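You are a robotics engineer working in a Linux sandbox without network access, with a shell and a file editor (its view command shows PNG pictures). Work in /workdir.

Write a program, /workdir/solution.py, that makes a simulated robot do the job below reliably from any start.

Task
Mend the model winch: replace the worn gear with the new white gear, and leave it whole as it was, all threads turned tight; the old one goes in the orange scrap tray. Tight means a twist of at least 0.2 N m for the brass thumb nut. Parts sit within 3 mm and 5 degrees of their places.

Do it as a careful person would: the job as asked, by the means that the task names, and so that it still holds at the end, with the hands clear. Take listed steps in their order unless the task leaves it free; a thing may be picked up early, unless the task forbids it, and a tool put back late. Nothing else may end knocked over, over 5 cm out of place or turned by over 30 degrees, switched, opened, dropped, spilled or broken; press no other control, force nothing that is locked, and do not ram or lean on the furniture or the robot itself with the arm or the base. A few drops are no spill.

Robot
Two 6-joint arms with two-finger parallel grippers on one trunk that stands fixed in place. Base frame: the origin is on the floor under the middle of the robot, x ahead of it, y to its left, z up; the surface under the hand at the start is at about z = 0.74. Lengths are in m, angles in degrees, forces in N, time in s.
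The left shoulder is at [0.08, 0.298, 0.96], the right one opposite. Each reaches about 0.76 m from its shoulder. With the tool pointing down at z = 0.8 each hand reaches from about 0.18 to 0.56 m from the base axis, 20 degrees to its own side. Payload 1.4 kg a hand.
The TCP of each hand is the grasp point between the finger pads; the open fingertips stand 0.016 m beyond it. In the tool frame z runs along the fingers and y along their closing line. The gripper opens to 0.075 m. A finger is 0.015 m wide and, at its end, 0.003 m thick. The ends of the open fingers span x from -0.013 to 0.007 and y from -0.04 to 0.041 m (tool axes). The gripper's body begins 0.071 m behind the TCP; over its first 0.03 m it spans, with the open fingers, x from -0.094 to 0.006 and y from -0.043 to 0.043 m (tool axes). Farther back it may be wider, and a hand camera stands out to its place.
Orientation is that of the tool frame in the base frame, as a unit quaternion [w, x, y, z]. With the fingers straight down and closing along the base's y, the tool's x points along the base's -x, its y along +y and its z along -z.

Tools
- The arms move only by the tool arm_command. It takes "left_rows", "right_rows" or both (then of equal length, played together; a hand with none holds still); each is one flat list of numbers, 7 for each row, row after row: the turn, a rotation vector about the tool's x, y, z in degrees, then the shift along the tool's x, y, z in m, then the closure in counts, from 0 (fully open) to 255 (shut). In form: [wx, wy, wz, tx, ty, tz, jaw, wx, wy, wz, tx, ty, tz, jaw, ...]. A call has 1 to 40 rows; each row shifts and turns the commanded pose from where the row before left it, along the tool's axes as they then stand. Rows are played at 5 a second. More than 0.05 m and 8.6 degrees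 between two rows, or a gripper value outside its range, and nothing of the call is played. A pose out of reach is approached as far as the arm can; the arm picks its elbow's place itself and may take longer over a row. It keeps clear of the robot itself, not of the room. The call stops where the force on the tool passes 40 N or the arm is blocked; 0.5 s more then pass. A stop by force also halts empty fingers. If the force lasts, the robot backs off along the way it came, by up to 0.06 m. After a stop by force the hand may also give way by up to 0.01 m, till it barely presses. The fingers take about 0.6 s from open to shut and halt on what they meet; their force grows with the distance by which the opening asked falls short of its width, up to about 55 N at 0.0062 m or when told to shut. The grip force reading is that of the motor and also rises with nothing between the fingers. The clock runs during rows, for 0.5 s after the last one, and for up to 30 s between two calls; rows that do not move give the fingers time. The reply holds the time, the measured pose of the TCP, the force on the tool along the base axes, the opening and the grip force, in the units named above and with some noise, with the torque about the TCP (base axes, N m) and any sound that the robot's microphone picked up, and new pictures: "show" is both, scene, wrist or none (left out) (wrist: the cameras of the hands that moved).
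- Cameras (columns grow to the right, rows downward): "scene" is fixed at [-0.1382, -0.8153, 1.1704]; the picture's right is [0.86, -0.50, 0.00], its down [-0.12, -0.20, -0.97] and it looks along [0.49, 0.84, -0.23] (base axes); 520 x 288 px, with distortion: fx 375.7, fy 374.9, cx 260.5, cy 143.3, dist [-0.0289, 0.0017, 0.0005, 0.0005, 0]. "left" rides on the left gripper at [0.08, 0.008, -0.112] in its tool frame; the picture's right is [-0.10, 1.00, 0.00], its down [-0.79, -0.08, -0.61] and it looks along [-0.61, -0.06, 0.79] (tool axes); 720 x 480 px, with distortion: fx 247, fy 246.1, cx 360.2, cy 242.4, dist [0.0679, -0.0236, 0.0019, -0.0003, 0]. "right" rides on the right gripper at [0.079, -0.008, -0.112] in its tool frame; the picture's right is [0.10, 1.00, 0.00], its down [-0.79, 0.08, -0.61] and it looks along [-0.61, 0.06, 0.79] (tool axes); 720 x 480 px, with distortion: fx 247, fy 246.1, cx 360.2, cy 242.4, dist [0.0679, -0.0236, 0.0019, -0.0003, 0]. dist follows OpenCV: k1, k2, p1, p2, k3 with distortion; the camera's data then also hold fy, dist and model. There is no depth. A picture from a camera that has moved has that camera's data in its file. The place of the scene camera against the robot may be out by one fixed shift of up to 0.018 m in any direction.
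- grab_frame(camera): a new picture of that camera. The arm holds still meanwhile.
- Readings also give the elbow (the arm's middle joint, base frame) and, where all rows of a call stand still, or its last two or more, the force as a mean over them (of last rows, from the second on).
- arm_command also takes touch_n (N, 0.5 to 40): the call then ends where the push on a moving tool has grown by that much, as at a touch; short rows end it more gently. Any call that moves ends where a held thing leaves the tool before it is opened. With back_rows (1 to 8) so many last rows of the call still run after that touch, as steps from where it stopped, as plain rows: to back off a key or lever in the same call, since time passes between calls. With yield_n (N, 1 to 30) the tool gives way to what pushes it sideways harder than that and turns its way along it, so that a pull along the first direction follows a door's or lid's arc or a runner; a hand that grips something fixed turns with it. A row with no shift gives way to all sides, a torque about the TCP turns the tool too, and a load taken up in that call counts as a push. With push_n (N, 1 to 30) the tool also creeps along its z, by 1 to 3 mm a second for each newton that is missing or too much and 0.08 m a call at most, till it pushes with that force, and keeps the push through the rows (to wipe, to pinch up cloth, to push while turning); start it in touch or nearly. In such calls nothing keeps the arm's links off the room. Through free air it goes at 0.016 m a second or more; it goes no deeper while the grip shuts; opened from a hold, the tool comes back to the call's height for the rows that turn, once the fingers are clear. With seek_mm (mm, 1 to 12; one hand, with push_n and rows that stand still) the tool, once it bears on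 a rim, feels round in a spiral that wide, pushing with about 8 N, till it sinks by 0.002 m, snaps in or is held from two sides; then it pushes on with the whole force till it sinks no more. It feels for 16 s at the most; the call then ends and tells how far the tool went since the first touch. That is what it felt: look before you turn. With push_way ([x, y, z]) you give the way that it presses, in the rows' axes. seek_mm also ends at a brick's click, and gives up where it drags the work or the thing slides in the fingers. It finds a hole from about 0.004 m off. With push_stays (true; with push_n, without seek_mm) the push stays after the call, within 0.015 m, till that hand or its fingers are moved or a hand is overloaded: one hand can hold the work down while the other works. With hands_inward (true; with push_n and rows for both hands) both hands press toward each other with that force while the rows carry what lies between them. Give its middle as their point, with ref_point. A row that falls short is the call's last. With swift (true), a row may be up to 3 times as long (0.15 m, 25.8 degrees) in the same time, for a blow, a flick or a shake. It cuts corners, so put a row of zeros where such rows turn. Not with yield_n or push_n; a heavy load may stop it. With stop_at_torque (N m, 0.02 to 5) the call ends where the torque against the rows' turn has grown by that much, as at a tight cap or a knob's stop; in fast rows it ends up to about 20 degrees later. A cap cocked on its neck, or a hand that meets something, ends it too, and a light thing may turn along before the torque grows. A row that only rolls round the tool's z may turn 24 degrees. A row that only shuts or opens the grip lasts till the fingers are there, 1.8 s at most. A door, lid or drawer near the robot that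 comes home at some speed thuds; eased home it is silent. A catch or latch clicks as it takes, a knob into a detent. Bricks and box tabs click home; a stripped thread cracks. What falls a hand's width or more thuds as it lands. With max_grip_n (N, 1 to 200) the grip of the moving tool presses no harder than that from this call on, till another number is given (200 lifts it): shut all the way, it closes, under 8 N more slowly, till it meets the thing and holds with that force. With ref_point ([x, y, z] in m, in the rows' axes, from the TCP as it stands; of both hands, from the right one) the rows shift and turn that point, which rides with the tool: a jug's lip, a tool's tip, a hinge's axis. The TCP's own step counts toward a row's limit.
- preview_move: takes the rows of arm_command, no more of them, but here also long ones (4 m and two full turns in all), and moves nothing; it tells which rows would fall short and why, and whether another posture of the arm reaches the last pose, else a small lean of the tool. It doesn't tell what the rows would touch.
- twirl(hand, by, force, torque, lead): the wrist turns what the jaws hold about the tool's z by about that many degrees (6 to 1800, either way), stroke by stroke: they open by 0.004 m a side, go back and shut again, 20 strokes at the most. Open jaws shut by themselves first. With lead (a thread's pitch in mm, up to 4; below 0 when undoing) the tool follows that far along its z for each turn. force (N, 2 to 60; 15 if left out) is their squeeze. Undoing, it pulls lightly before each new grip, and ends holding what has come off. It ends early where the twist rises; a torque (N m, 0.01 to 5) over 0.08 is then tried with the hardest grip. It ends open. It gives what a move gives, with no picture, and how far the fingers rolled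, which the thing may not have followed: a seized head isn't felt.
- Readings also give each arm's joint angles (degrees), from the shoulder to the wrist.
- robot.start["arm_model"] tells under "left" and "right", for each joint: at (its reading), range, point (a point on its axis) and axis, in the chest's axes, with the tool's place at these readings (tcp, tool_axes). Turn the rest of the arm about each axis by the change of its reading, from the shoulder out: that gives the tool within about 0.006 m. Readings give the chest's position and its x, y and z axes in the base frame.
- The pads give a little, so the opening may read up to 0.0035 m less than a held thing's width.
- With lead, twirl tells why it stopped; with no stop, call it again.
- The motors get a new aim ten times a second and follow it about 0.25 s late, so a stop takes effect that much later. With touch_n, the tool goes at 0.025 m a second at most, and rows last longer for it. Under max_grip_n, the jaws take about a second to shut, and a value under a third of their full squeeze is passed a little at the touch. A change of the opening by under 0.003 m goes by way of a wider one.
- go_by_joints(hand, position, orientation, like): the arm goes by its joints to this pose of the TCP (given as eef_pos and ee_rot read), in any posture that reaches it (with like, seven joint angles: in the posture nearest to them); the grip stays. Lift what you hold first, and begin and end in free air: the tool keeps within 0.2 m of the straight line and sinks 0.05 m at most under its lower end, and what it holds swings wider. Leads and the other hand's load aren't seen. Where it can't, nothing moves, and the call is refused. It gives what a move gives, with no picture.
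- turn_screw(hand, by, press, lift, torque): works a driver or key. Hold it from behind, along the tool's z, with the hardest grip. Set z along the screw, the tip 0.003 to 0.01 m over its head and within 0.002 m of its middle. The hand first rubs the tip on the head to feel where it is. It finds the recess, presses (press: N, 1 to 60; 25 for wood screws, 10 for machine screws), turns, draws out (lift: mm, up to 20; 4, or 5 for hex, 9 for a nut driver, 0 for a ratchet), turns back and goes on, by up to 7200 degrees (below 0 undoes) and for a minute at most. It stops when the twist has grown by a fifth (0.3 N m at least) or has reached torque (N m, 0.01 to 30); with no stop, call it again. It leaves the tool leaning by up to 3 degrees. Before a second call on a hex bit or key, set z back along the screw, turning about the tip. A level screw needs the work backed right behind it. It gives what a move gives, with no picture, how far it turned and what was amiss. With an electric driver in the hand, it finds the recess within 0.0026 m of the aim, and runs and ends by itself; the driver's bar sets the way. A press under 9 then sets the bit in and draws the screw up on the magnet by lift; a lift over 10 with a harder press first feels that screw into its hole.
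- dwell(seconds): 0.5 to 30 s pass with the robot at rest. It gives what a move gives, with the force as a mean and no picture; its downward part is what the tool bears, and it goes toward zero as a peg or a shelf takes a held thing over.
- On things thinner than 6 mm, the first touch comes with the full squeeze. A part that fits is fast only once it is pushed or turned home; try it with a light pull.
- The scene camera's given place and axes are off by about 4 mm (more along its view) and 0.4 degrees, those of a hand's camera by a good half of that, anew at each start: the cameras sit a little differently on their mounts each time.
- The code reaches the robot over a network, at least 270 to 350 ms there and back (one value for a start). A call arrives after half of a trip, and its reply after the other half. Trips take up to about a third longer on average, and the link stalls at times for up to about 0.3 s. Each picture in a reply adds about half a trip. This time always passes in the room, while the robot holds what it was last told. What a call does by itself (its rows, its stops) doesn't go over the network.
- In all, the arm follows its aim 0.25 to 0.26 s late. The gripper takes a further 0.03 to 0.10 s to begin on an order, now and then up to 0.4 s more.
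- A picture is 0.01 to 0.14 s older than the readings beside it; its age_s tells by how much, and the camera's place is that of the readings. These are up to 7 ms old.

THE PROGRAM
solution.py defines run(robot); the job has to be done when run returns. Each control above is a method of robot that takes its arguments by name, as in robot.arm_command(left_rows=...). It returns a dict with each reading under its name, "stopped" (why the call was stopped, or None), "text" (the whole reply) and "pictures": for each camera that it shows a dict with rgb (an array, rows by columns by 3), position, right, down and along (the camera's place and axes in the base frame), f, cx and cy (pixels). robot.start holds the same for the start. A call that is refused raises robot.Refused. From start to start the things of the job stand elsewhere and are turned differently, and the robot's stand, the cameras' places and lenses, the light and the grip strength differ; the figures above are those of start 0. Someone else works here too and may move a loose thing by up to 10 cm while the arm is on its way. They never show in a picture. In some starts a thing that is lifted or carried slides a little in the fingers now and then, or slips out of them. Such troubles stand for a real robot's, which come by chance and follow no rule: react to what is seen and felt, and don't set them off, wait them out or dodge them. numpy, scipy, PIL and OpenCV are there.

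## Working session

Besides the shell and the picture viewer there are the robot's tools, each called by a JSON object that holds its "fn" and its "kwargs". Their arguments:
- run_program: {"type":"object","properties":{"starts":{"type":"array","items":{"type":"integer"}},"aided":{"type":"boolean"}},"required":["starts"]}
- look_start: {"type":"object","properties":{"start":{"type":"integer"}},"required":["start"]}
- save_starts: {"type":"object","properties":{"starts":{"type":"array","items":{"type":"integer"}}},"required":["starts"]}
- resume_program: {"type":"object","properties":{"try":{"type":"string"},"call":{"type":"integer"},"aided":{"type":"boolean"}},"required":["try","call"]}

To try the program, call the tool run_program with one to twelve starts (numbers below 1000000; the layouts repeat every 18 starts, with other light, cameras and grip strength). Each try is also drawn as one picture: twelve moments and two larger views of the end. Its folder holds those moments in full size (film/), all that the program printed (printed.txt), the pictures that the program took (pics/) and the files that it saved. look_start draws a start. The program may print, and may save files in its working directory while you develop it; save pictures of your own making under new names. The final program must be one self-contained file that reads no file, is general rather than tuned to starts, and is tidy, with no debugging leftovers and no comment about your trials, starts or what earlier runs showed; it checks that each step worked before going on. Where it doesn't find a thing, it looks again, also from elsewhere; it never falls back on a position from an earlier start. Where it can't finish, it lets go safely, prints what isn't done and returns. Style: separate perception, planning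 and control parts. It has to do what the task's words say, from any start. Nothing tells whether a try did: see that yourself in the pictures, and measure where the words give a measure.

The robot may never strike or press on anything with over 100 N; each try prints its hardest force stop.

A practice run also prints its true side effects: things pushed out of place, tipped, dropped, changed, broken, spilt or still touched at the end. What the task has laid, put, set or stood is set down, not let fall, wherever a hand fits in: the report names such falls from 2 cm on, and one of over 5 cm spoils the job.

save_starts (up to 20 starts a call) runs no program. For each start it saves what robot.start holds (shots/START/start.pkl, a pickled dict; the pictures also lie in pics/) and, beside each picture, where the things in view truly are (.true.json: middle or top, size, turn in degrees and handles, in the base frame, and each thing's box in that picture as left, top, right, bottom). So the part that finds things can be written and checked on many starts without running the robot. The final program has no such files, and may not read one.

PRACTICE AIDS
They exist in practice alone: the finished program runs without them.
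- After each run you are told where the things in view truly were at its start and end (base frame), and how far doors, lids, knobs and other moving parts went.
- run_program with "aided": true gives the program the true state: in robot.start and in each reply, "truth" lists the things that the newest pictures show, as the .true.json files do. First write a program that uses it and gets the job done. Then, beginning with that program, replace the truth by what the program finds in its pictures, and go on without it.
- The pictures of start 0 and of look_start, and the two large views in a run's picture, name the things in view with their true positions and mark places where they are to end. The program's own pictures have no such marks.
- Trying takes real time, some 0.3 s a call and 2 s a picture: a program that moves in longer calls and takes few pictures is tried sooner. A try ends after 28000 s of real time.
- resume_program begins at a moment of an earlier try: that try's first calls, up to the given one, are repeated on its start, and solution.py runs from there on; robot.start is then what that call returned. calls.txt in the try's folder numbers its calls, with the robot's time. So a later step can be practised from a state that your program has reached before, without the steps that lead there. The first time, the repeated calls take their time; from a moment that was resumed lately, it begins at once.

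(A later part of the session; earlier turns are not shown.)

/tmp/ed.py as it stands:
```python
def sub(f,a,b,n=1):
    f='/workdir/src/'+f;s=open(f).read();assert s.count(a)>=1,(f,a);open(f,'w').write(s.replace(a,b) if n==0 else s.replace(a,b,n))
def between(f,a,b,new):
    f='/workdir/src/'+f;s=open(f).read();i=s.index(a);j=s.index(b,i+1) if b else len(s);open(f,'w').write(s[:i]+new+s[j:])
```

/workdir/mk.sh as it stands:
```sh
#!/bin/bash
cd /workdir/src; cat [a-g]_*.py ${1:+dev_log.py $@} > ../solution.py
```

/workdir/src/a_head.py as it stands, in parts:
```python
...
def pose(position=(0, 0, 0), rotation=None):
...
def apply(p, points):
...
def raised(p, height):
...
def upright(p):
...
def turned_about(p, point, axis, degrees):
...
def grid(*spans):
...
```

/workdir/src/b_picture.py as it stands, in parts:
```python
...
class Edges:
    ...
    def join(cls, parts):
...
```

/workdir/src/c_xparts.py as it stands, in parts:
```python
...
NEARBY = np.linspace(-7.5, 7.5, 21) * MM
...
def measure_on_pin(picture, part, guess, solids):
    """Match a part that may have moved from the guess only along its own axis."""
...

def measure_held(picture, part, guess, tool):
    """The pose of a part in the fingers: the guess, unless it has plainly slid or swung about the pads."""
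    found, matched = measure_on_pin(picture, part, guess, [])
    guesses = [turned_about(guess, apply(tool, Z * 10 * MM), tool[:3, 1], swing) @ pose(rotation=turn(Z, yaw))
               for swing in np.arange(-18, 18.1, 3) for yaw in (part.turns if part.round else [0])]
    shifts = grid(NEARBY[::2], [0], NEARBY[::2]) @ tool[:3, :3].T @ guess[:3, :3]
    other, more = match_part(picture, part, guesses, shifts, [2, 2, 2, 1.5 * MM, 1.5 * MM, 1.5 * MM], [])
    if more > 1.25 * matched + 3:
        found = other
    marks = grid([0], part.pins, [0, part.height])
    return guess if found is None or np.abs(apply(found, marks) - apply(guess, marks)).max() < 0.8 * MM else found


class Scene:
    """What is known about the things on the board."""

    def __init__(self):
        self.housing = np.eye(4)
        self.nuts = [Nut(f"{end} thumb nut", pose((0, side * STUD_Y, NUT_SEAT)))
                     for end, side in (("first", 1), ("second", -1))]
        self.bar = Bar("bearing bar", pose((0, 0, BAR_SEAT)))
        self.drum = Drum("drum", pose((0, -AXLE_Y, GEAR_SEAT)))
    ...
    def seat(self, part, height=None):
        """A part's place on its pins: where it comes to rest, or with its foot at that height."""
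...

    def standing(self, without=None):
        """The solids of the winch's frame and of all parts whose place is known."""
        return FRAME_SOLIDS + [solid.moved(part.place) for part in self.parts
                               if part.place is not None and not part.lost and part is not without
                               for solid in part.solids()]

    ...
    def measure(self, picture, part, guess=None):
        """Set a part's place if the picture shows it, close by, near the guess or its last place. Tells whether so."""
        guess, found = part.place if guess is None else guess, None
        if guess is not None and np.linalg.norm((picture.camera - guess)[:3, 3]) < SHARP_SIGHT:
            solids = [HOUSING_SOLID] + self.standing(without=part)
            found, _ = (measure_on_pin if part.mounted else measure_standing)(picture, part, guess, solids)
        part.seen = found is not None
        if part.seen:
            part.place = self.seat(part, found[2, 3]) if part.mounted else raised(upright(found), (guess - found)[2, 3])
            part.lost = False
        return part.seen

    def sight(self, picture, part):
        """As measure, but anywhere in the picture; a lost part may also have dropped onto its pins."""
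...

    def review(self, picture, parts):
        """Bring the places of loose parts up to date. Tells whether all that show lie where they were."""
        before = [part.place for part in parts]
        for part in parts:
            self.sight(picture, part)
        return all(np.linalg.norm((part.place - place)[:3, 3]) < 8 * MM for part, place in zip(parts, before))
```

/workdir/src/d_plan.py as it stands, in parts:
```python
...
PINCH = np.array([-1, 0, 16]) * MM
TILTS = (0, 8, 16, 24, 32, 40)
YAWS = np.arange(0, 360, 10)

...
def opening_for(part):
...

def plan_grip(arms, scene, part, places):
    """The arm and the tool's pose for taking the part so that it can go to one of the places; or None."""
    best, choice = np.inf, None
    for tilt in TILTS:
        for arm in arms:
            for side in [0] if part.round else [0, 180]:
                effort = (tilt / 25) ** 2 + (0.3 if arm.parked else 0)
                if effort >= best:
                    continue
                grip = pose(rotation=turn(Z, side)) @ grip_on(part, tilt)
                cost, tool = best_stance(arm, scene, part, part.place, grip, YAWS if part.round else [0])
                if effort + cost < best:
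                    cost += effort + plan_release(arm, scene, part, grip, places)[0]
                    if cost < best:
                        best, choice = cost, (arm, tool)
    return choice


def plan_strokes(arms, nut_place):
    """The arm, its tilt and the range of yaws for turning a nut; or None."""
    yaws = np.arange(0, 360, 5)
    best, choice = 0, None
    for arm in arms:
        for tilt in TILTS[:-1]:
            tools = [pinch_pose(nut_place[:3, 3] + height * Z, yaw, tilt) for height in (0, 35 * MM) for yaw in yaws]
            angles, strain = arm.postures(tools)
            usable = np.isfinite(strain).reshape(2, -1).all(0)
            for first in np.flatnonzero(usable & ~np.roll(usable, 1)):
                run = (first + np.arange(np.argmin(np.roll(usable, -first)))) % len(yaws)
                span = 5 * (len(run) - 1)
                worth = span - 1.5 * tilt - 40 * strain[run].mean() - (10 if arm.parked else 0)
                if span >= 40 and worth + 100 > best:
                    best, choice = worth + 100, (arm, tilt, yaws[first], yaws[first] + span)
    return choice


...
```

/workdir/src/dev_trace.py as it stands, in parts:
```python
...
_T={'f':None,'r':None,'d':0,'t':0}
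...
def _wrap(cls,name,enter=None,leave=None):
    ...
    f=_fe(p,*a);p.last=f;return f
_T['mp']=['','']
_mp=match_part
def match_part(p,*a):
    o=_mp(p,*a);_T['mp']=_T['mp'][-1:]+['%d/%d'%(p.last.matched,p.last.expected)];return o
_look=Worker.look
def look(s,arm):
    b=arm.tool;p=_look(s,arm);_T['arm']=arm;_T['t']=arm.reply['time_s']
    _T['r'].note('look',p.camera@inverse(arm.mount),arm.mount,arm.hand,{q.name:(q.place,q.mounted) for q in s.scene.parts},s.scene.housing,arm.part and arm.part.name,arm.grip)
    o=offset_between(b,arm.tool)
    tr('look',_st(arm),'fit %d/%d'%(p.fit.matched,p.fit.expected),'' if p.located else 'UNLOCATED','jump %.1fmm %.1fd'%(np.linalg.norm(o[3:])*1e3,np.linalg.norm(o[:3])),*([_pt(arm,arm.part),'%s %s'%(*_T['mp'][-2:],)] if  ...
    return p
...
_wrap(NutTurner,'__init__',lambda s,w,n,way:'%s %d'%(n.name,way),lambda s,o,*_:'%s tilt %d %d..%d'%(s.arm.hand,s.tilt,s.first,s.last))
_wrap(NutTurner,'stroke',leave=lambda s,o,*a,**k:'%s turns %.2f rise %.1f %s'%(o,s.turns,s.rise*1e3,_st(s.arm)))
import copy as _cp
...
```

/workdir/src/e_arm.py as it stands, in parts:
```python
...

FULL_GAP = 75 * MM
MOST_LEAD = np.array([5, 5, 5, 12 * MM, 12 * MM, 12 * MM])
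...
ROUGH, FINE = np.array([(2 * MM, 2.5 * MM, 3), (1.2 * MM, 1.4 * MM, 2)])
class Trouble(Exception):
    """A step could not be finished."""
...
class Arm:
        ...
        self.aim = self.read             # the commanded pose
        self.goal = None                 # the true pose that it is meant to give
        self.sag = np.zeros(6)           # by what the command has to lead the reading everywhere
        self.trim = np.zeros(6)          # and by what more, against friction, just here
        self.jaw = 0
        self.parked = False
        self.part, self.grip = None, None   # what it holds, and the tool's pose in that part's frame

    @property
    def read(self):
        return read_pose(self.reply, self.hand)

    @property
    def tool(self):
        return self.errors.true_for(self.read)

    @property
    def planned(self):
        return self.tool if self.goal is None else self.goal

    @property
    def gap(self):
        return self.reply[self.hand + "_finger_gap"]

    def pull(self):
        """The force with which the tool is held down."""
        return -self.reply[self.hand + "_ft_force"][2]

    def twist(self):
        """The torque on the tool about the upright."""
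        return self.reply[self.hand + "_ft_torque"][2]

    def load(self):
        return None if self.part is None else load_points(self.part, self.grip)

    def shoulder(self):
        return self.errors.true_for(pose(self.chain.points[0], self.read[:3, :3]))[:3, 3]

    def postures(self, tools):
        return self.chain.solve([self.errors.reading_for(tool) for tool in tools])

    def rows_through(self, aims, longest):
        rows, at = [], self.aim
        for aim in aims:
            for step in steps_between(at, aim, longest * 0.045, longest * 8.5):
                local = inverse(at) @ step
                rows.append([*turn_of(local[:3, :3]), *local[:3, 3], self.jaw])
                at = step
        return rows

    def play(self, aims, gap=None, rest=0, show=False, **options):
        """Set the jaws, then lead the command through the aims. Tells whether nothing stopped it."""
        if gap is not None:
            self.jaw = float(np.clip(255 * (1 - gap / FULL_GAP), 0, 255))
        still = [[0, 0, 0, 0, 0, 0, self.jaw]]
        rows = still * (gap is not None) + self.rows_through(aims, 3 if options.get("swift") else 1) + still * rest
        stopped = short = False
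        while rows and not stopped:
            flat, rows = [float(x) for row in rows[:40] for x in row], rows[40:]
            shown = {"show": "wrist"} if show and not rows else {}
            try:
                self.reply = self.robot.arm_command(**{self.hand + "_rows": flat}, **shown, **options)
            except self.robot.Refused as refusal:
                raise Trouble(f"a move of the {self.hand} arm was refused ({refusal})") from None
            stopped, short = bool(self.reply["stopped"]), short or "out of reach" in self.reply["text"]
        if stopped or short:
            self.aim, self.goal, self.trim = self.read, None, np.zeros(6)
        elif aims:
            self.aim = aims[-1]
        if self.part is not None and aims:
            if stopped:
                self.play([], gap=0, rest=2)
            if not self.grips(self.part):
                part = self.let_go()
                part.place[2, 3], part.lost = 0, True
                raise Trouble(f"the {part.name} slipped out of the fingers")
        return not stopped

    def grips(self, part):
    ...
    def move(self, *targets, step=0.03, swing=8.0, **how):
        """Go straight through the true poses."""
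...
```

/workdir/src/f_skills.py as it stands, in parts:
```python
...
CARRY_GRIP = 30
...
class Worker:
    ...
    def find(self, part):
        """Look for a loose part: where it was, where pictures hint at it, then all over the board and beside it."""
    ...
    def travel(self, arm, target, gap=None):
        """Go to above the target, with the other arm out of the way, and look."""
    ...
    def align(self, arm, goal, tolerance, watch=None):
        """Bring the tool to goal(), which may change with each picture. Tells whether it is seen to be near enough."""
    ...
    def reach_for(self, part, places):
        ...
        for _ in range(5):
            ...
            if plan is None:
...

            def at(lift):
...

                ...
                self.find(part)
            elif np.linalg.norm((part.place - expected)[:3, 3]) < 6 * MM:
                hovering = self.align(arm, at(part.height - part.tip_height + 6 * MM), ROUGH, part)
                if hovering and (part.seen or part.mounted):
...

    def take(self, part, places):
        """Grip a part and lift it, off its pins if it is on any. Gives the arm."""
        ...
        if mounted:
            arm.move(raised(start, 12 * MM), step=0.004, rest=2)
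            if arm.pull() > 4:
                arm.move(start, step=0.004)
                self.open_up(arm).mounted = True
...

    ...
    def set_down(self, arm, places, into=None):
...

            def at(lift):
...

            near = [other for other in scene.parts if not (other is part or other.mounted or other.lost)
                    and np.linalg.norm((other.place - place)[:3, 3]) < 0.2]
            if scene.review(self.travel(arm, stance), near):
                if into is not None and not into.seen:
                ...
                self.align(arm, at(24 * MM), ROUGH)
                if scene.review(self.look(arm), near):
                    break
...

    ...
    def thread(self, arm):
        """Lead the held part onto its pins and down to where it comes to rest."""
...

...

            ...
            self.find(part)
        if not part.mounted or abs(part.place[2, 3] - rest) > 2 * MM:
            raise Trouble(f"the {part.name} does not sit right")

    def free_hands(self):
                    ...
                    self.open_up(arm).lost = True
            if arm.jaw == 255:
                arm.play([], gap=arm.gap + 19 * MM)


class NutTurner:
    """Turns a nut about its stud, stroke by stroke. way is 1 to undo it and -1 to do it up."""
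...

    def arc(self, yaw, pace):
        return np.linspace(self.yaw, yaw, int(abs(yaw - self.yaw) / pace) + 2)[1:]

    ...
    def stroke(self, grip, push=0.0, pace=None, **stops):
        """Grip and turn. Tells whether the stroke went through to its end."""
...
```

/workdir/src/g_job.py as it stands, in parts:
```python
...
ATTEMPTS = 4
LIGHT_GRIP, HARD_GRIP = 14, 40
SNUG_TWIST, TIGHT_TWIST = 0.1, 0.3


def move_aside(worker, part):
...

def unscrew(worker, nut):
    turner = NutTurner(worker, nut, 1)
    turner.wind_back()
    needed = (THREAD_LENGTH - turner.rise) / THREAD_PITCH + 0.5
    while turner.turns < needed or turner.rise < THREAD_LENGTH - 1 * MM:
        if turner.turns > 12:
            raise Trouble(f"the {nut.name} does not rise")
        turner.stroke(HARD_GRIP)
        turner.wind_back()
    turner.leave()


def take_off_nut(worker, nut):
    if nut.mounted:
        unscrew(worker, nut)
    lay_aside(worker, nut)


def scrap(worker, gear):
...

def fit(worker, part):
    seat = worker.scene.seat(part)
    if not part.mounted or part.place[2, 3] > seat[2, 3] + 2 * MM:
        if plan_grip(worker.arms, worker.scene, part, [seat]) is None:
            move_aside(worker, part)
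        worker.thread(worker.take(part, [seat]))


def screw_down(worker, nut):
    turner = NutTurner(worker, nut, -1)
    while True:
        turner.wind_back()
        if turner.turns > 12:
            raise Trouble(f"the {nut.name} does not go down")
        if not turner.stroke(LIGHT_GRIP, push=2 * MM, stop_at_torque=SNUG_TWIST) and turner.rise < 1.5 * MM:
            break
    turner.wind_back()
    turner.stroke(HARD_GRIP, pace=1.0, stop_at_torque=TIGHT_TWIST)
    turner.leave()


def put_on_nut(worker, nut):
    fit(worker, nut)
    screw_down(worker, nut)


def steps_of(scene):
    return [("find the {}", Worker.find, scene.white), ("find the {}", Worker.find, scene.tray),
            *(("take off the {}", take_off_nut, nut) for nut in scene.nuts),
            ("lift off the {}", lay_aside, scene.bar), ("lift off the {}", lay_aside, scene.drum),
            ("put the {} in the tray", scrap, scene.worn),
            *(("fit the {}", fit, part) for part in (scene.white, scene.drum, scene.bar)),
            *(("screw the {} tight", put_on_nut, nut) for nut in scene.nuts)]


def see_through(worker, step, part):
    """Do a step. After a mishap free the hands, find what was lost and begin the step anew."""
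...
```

View /workdir/v/a.png

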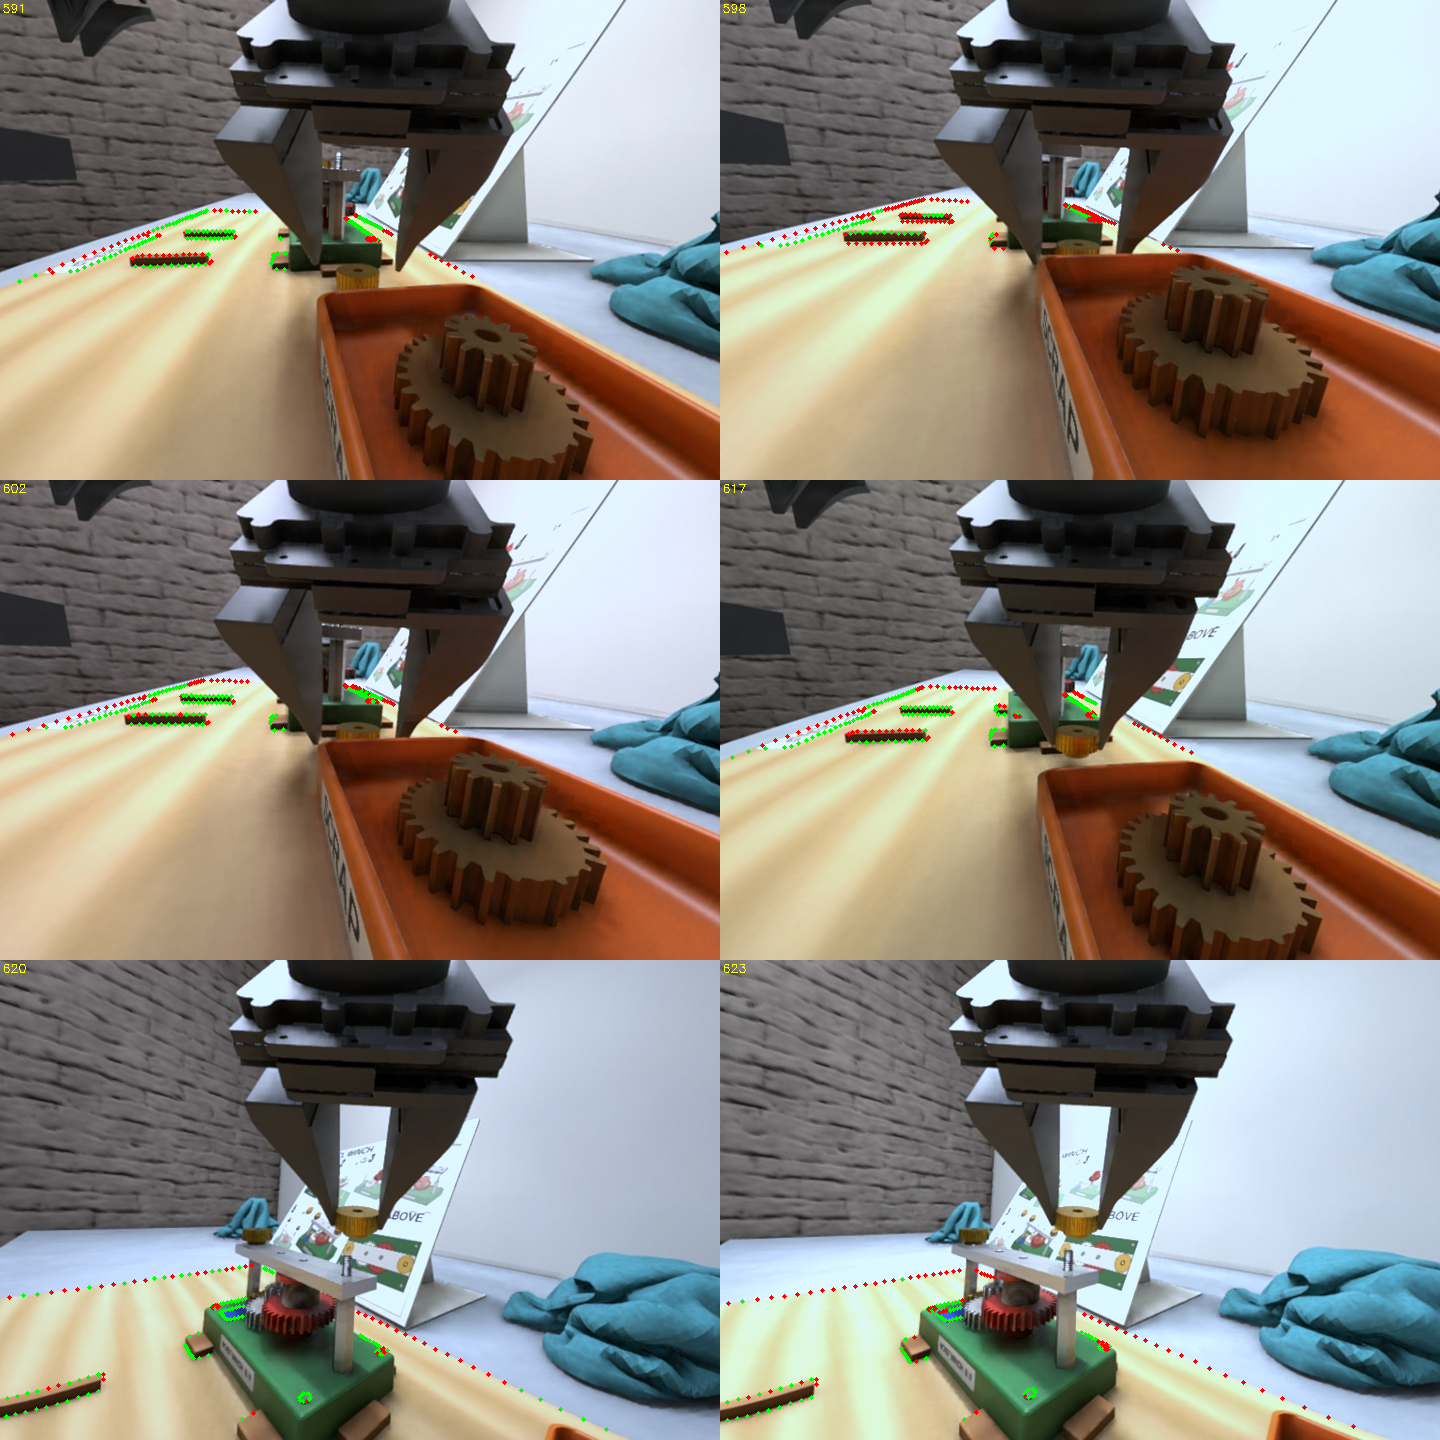

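```bash
cd /workdir; cp -r src old/src_017; cat > /tmp/e1.py <<'E'
exec(open('/tmp/ed.py').read())
# --- in-hand measure: three levels
between('c_xparts.py','def measure_held','class Scene','''def measure_held(picture, part, guess, tool):
    """The pose of a part in the fingers: the guess, unless it has plainly slid or swung about the pads."""
    found, matched = measure_on_pin(picture, part, guess, [])
    shifts = grid(NEARBY[::2], [0], NEARBY[::2]) @ tool[:3, :3].T @ guess[:3, :3]
    for swings, doubt in (([0], 0.2), (np.arange(-18, 18.1, 3), 2)):
        guesses = [turned_about(guess, apply(tool, Z * 10 * MM), tool[:3, 1], swing) @ pose(rotation=turn(Z, yaw))
                   for swing in swings for yaw in (part.turns if part.round else [0])]
        other, more = match_part(picture, part, guesses, shifts, [doubt, doubt, 2] + [1.5 * MM] * 3, [])
        if other is not None and more > 1.2 * matched + 3:
            found, matched = other, more
    marks = grid([0], part.pins, [0, part.height])
    return guess if found is None or np.abs(apply(found, marks) - apply(guess, marks)).max() < 0.8 * MM else found


''')
between('c_xparts.py','    def review','' ,'''    def review(self, picture, part, place):
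        """Bring the other loose parts round a place up to date. Tells whether all that show lie where they were."""
        near = [(other, other.place) for other in self.parts if not (other is part or other.mounted or other.lost)
                and np.linalg.norm((other.place - place)[:3, 3]) < 0.2]
        for other, _ in near:
            self.sight(picture, other)
        return all(np.linalg.norm((other.place - before)[:3, 3]) < 8 * MM for other, before in near)


''')
sub('c_xparts.py','''            part.place = self.seat(part, found[2, 3]) if part.mounted else raised(upright(found), (guess - found)[2, 3])
''','''            part.place = (self.seat(part, max(found[2, 3], part.home[2, 3])) if part.mounted
                          else raised(upright(found), (guess - found)[2, 3]))
''')
sub('c_xparts.py','''    def standing(self''','''    def seated(self, part):
        return part.mounted and (part.place - self.seat(part))[2, 3] < 2.5 * MM

    def standing(self''')
# --- plans
sub('d_plan.py','def plan_grip(arms, scene, part, places):','def plan_grip(arms, scene, part, places, tilts=TILTS):')
sub('d_plan.py','''    best, choice = np.inf, None
    for tilt in TILTS:
''','''    best, choice = np.inf, None
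    for tilt in tilts:
''')
sub('d_plan.py','TILTS = (0, 8, 16, 24, 32, 40)\n','EASY_TILTS = (0, 8, 16, 24, 32)\nTILTS = (*EASY_TILTS, 40)\n')
sub('d_plan.py','TILTS[:-1]','EASY_TILTS')
# --- skills
sub('f_skills.py','''            elif np.linalg.norm((part.place - expected)[:3, 3]) < 6 * MM:
''','''            elif self.scene.review(picture, part, part.place) and np.linalg.norm((part.place - expected)[:3, 3]) < 6 * MM:
''')
sub('f_skills.py','''            arm.move(raised(start, 12 * MM), step=0.004, rest=2)
            if arm.pull() > 4:
''','''            arm.move(raised(start, 12 * MM), step=0.004, rest=2, show=True)
            if (arm.tool - start)[2, 3] < 3 * MM if self.look(arm).located else arm.pull() > 5:
''')
sub('f_skills.py','''            near = [other for other in scene.parts if not (other is part or other.mounted or other.lost)
                    and np.linalg.norm((other.place - place)[:3, 3]) < 0.2]
            if scene.review(self.travel(arm, stance), near):''','''            if scene.review(self.travel(arm, stance), part, place):''')
sub('f_skills.py','scene.review(self.look(arm), near)','scene.review(self.look(arm), part, place)')
sub('f_skills.py','if not part.mounted or abs(part.place[2, 3] - rest) > 2 * MM:','if not scene.seated(part):')
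between('f_skills.py','    def arc(self','','''    @property
    def room(self):
        """How many degrees are left of this stroke."""
        return abs(self.last - self.yaw)

    def arc(self, yaw, pace):
        return np.linspace(self.yaw, yaw, int(abs(yaw - self.yaw) / pace) + 2)[1:]

    def wind_back(self):
        """Open the fingers, go back to the start of a stroke, and see how high the nut stands."""
        if self.yaw != self.first:
            self.arm.move(*(self.at(yaw, 4 * MM) for yaw in self.arc(self.first, 1.5 * self.pace)),
                          gap=opening_for(self.nut), swing=25, swift=True)
        self.yaw = self.first
        if not self.worker.align(self.arm, lambda: self.at(self.first), 1.5 * FINE, self.nut):
            raise Trouble(f"the fingers do not get round the {self.nut.name}")

    def turn(self, grip, degrees=360, pace=None, push=0.0, rest=0):
        """Grip and turn on by so many degrees, at most to the end of the stroke. pace is in degrees a row."""
        arm, start, pace = self.arm, self.yaw, pace or self.pace
        end = start + self.way * min(degrees, self.room)
        tools = [self.at(yaw, (yaw - start) / 360 * THREAD_PITCH - push) for yaw in self.arc(end, pace)]
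        done = arm.move(*tools, gap=None if arm.jaw == SHUT else 0, max_grip_n=grip, swing=25, swift=pace > 8, rest=rest)
        if not done or not arm.grips(self.nut):
            raise Trouble(f"the fingers slid off the {self.nut.name}")
        self.yaw, self.turns = end, self.turns + abs(end - start) / 360
        rise = np.clip(self.rise + (end - start) / 360 * THREAD_PITCH, 0, THREAD_LENGTH)
        self.nut.place = self.worker.scene.seat(self.nut, NUT_SEAT + rise)

    def leave(self):
        """Let go, draw the fingers up, and see how high the nut stands."""
        self.arm.move(self.at(self.yaw, self.nut.height + 10 * MM), gap=opening_for(self.nut), step=0.008, rest=1, show=True)
        self.worker.scene.measure(self.worker.look(self.arm), self.nut)


''')
sub('f_skills.py','arm.jaw == 255','arm.jaw == SHUT')
sub('e_arm.py','FULL_GAP = 75 * MM','FULL_GAP, SHUT = 75 * MM, 255')
sub('e_arm.py','np.clip(255 * (1 - gap / FULL_GAP), 0, 255)','np.clip(SHUT * (1 - gap / FULL_GAP), 0, SHUT)')
# --- job
sub('g_job.py','''LIGHT_GRIP, HARD_GRIP = 14, 40
SNUG_TWIST, TIGHT_TWIST = 0.1, 0.3
''','''LIGHT_GRIP, HARD_GRIP = 18, 60
# As read from the motors, whose friction adds up to 0.1 N m to the nut's own twist.
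SNUG_TWIST, TIGHT_TWIST = 0.14, 0.34
''')
between('g_job.py','def unscrew','def take_off_nut','''def unscrew(worker, nut):
    """Ease the nut loose with a hard grip, then spin it until it stands on top of its thread, and a little on."""
    turner = NutTurner(worker, nut, 1)
    turner.wind_back()
    needed = np.inf
    while turner.turns < needed:
        if turner.turns > 12:
            raise Trouble(f"the {nut.name} does not rise")
        if turner.rise < 0.8 * MM:
            turner.turn(HARD_GRIP, 45, pace=4)
        turner.turn(HARD_GRIP if turner.rise < 0.8 * MM else CARRY_GRIP)
        turner.wind_back()
        if needed == np.inf and nut.seen and turner.rise > THREAD_LENGTH - 2 * MM:
            needed = turner.turns + (THREAD_LENGTH - turner.rise) / THREAD_PITCH + 0.7
    turner.leave()


''')
between('g_job.py','def fit(','def put_on_nut','''def fit(worker, part):
    scene = worker.scene
    if not scene.seated(part):
        if plan_grip(worker.arms, scene, part, [scene.seat(part)], EASY_TILTS) is None:
            move_aside(worker, part)
        worker.thread(worker.take(part, [scene.seat(part)]))


def tighten(turner):
    """Turn in small steps with a hard grip until two readings in a row show enough twist. Gives the last."""
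    most, twists = turner.turns + 2, [0.0, 0.0]
    while min(twists[-2:]) < TIGHT_TWIST:
        if turner.turns > most:
            raise Trouble(f"the {turner.nut.name} does not get tight")
        if turner.room < 1:
            turner.wind_back()
        turner.turn(HARD_GRIP, 14 if twists[-1] < SNUG_TWIST else 4, pace=7, rest=2)
        twists.append(turner.arm.twist())
    return twists[-1]


def screw_down(worker, nut):
    """Spin the nut down with a light grip until it nearly bears on the bar, then tighten it."""
    turner = NutTurner(worker, nut, -1)
    turner.wind_back()
    while turner.rise > 0.8 * MM and turner.turns < THREAD_LENGTH / THREAD_PITCH + 1:
        turner.turn(LIGHT_GRIP, push=2 * MM)
        turner.wind_back()
    twist = tighten(turner)
    turner.leave()
    if turner.rise > 1.5 * MM:
        raise Trouble(f"the {nut.name} binds before it is down")
    print(f"The {nut.name} is down and tight, at a twist of {twist:.2f} N m.")


''')
sub('g_job.py','''def fit(worker''','''def check_scrap(worker, gear):
    worker.find(worker.scene.tray)
    worker.find(gear)
    scrap(worker, gear)


def fit(worker''')
sub('g_job.py','''put_on_nut, nut) for nut in scene.nuts)]''','''put_on_nut, nut) for nut in scene.nuts),
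            ("see that the {} is still in the tray", check_scrap, scene.worn)]''')
sub('dev_trace.py',"_wrap(NutTurner,'stroke',leave=lambda s,o,*a,**k:'%s turns %.2f rise %.1f %s'%(o,s.turns","_wrap(NutTurner,'turn',leave=lambda s,o,*a,**k:'%s turns %.2f rise %.1f %s'%(a,s.turns")
sub('dev_trace.py',"_T['mp']=['','']","_T['mp']=['','','']")
sub('dev_trace.py',"_T['mp'][-1:]+","_T['mp'][-2:]+")
sub('dev_trace.py',"'%s %s'%(*_T['mp'][-2:],)","' '.join(_T['mp'])")
E
python3 /tmp/e1.py; sed -n '/def find/,/raise Trouble/p' src/f_skills.py | head -30; python3 t_held.py 017_start4 1 612 630
```

```text
    def find(self, part):
        """Look for a loose part: where it was, where pictures hint at it, then all over the board and beside it."""
        arms = [arm for arm in self.arms if arm.part is not None] or self.arms
        points = [(1, point) for point in SWEEP] + ([] if part.place is None else [(-1, part.place[:3, 3])])
        pictures, followed = list(self.views.values()), []
        while points and len(followed) < 20:
            leads = [lead[:3, 3] for picture in pictures for lead in self.scene.leads(picture, part)]
            points = sorted(points + [(2 * (off_board(lead) > 0), lead) for lead in leads], key=lambda entry: entry[0])
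            point, pictures = points.pop(0)[1], []
            if all(np.linalg.norm(point - other) > 25 * MM for other in followed):
                followed.append(point)
                arm, tool = plan_view_of(arms, self.scene, point)
                if arm is not None:
                    pictures = [self.travel(arm, tool, gap=FULL_GAP if arm.part is None else None)]
                    if self.scene.sight(pictures[0], part):
                        return
        raise Trouble(f"the {part.name} is not to be found")
612 True ['31/58'] [   3.9 -116.2   -0. ] t0.0 err [-0.1 -4.2 -0. ] t0
614 False ['11/39'] [   3.9 -116.2    0. ] t0.0 err [-0.1 -4.2 -0. ] t0
617 held ['24/51', '27/52', '45/64'] [  -0.2 -114.5    6.3] t16.3 err [-3.2 -2.5 -4.7] t0
620 held ['38/64', '39/65', '41/65'] [ -1.  -63.5  95.3] t1.4 err [-2.   2.5 -3.7] t15
622 held ['38/64', '40/65', '40/65'] [ -1.1 -62.8  93.7] t0.7 err [-2.1  3.2 -4.3] t15
623 held ['39/64', '42/66', '43/66'] [ -1.3 -62.6  91.9] t0.1 err [-2.3  3.4 -4.1] t16
624 held ['35/64', '42/65', '43/65'] [ -1.1 -62.2  91.8] t0.2 err [-2.1  3.8 -4.2] t16
625 held ['36/64', '36/63', '35/63'] [  0.  -61.3  92.8] t0.5 err [-2.   3.7 -4.2] t16
626 held ['38/64', '38/65', '40/65'] [ -1.1 -62.2  88.8] t0.2 err [-2.1  3.8 -4.2] t16
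627 held ['35/64', '40/65', '40/65'] [ -0.1 -61.4  89.1] t0.4 err [-1.1  1.6 -3.9] t16
628 held ['37/64', '39/65', '39/65'] [ -0.4 -61.6  87.7] t0.3 err [-2.4  3.4 -4.3] t16
629 held ['36/64', '32/61', '33/61'] [ -1.  -62.8  84.5] t0.2 err [-2.   2.2 -4.5] t16
630 held ['36/64', '34/61', '36/61'] [ -1.2 -62.4  83. ] t0.3 err [-2.2  2.6 -4. ] t15
```

```bash
cd /workdir; cat > /tmp/e2.py <<'E'
exec(open('/tmp/ed.py').read())
sub('g_job.py','turner.turn(HARD_GRIP if turner.rise < 0.8 * MM else CARRY_GRIP)','turner.turn(CARRY_GRIP)')
E
python3 /tmp/e2.py; cat src/g_job.py | sed -n 1,110p; tail -n 3 runs/017_*/printed.txt; ./mk.sh dev_trace.py; python3 -m pyflakes solution.py 2>&1 | head; df -h /workdir | tail -1; du -sh runs
```

```text
# ======================================================================================
# The job
# ======================================================================================

ATTEMPTS = 4
LIGHT_GRIP, HARD_GRIP = 18, 60
# As read from the motors, whose friction adds up to 0.1 N m to the nut's own twist.
SNUG_TWIST, TIGHT_TWIST = 0.14, 0.34


def move_aside(worker, part):
    worker.set_down(worker.take(part, free_places(worker.scene, part)), lambda: free_places(worker.scene, part))


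def lay_aside(worker, part):
    if part.mounted:
        move_aside(worker, part)


def unscrew(worker, nut):
    """Ease the nut loose with a hard grip, then spin it until it stands on top of its thread, and a little on."""
    turner = NutTurner(worker, nut, 1)
    turner.wind_back()
    needed = np.inf
    while turner.turns < needed:
        if turner.turns > 12:
            raise Trouble(f"the {nut.name} does not rise")
        if turner.rise < 0.8 * MM:
            turner.turn(HARD_GRIP, 45, pace=4)
        turner.turn(CARRY_GRIP)
        turner.wind_back()
        if needed == np.inf and nut.seen and turner.rise > THREAD_LENGTH - 2 * MM:
            needed = turner.turns + (THREAD_LENGTH - turner.rise) / THREAD_PITCH + 0.7
    turner.leave()


def take_off_nut(worker, nut):
    if nut.mounted:
        unscrew(worker, nut)
    lay_aside(worker, nut)


def scrap(worker, gear):
    scene = worker.scene
    if gear.mounted or not scene.in_tray(gear.place):
        worker.set_down(worker.take(gear, tray_places(scene)), lambda: tray_places(scene), scene.tray)
    if not scene.in_tray(gear.place):
        raise Trouble(f"the {gear.name} missed the tray")


def check_scrap(worker, gear):
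    worker.find(worker.scene.tray)
    worker.find(gear)
    scrap(worker, gear)


def fit(worker, part):
    scene = worker.scene
    if not scene.seated(part):
        if plan_grip(worker.arms, scene, part, [scene.seat(part)], EASY_TILTS) is None:
            move_aside(worker, part)
        worker.thread(worker.take(part, [scene.seat(part)]))


def tighten(turner):
    """Turn in small steps with a hard grip until two readings in a row show enough twist. Gives the last."""
    most, twists = turner.turns + 2, [0.0, 0.0]
    while min(twists[-2:]) < TIGHT_TWIST:
        if turner.turns > most:
            raise Trouble(f"the {turner.nut.name} does not get tight")
        if turner.room < 1:
            turner.wind_back()
        turner.turn(HARD_GRIP, 14 if twists[-1] < SNUG_TWIST else 4, pace=7, rest=2)
        twists.append(turner.arm.twist())
    return twists[-1]


def screw_down(worker, nut):
    """Spin the nut down with a light grip until it nearly bears on the bar, then tighten it."""
    turner = NutTurner(worker, nut, -1)
    turner.wind_back()
    while turner.rise > 0.8 * MM and turner.turns < THREAD_LENGTH / THREAD_PITCH + 1:
        turner.turn(LIGHT_GRIP, push=2 * MM)
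        turner.wind_back()
    twist = tighten(turner)
    turner.leave()
    if turner.rise > 1.5 * MM:
        raise Trouble(f"the {nut.name} binds before it is down")
    print(f"The {nut.name} is down and tight, at a twist of {twist:.2f} N m.")


def put_on_nut(worker, nut):
    fit(worker, nut)
    screw_down(worker, nut)


def steps_of(scene):
    return [("find the {}", Worker.find, scene.white), ("find the {}", Worker.find, scene.tray),
            *(("take off the {}", take_off_nut, nut) for nut in scene.nuts),
            ("lift off the {}", lay_aside, scene.bar), ("lift off the {}", lay_aside, scene.drum),
            ("put the {} in the tray", scrap, scene.worn),
            *(("fit the {}", fit, part) for part in (scene.white, scene.drum, scene.bar)),
            *(("screw the {} tight", put_on_nut, nut) for nut in scene.nuts),
            ("see that the {} is still in the tray", check_scrap, scene.worn)]


def see_through(worker, step, part):
    """Do a step. After a mishap free the hands, find what was lost and begin the step anew."""
    for attempts_left in reversed(range(ATTEMPTS)):
        try:
==> runs/017_start0/printed.txt <==
Once more, as the white gear does not sit right.
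Done: the winch is whole, with the white gear in it, and the worn gear lies in the tray.
calls 555 robot time 1176.9 real 2389 cpu 48

==> runs/017_start11/printed.txt <==
Done: the winch is whole, with the white gear in it, and the worn gear lies in the tray.
calls 560 robot time 1083.3 real 2179 cpu 57

==> runs/017_start13/printed.txt <==
Once more, as the fingers slid off the second thumb nut.
Done: the winch is whole, with the white gear in it, and the worn gear lies in the tray.
calls 562 robot time 1174.9 real 2367 cpu 57

==> runs/017_start17/printed.txt <==
Done: the winch is whole, with the white gear in it, and the worn gear lies in the tray.
calls 637 robot time 1381.7 real 2764 cpu 49

==> runs/017_start4/printed.txt <==
Once more, as the second thumb nut hangs on its pins.
Done: the winch is whole, with the white gear in it, and the worn gear lies in the tray.
calls 799 robot time 1617.7 real 3473 cpu 77
python3.13: No module named pyflakes
/dev/vda        252G  3.6G   78G   5% /
2.0G	runs
```

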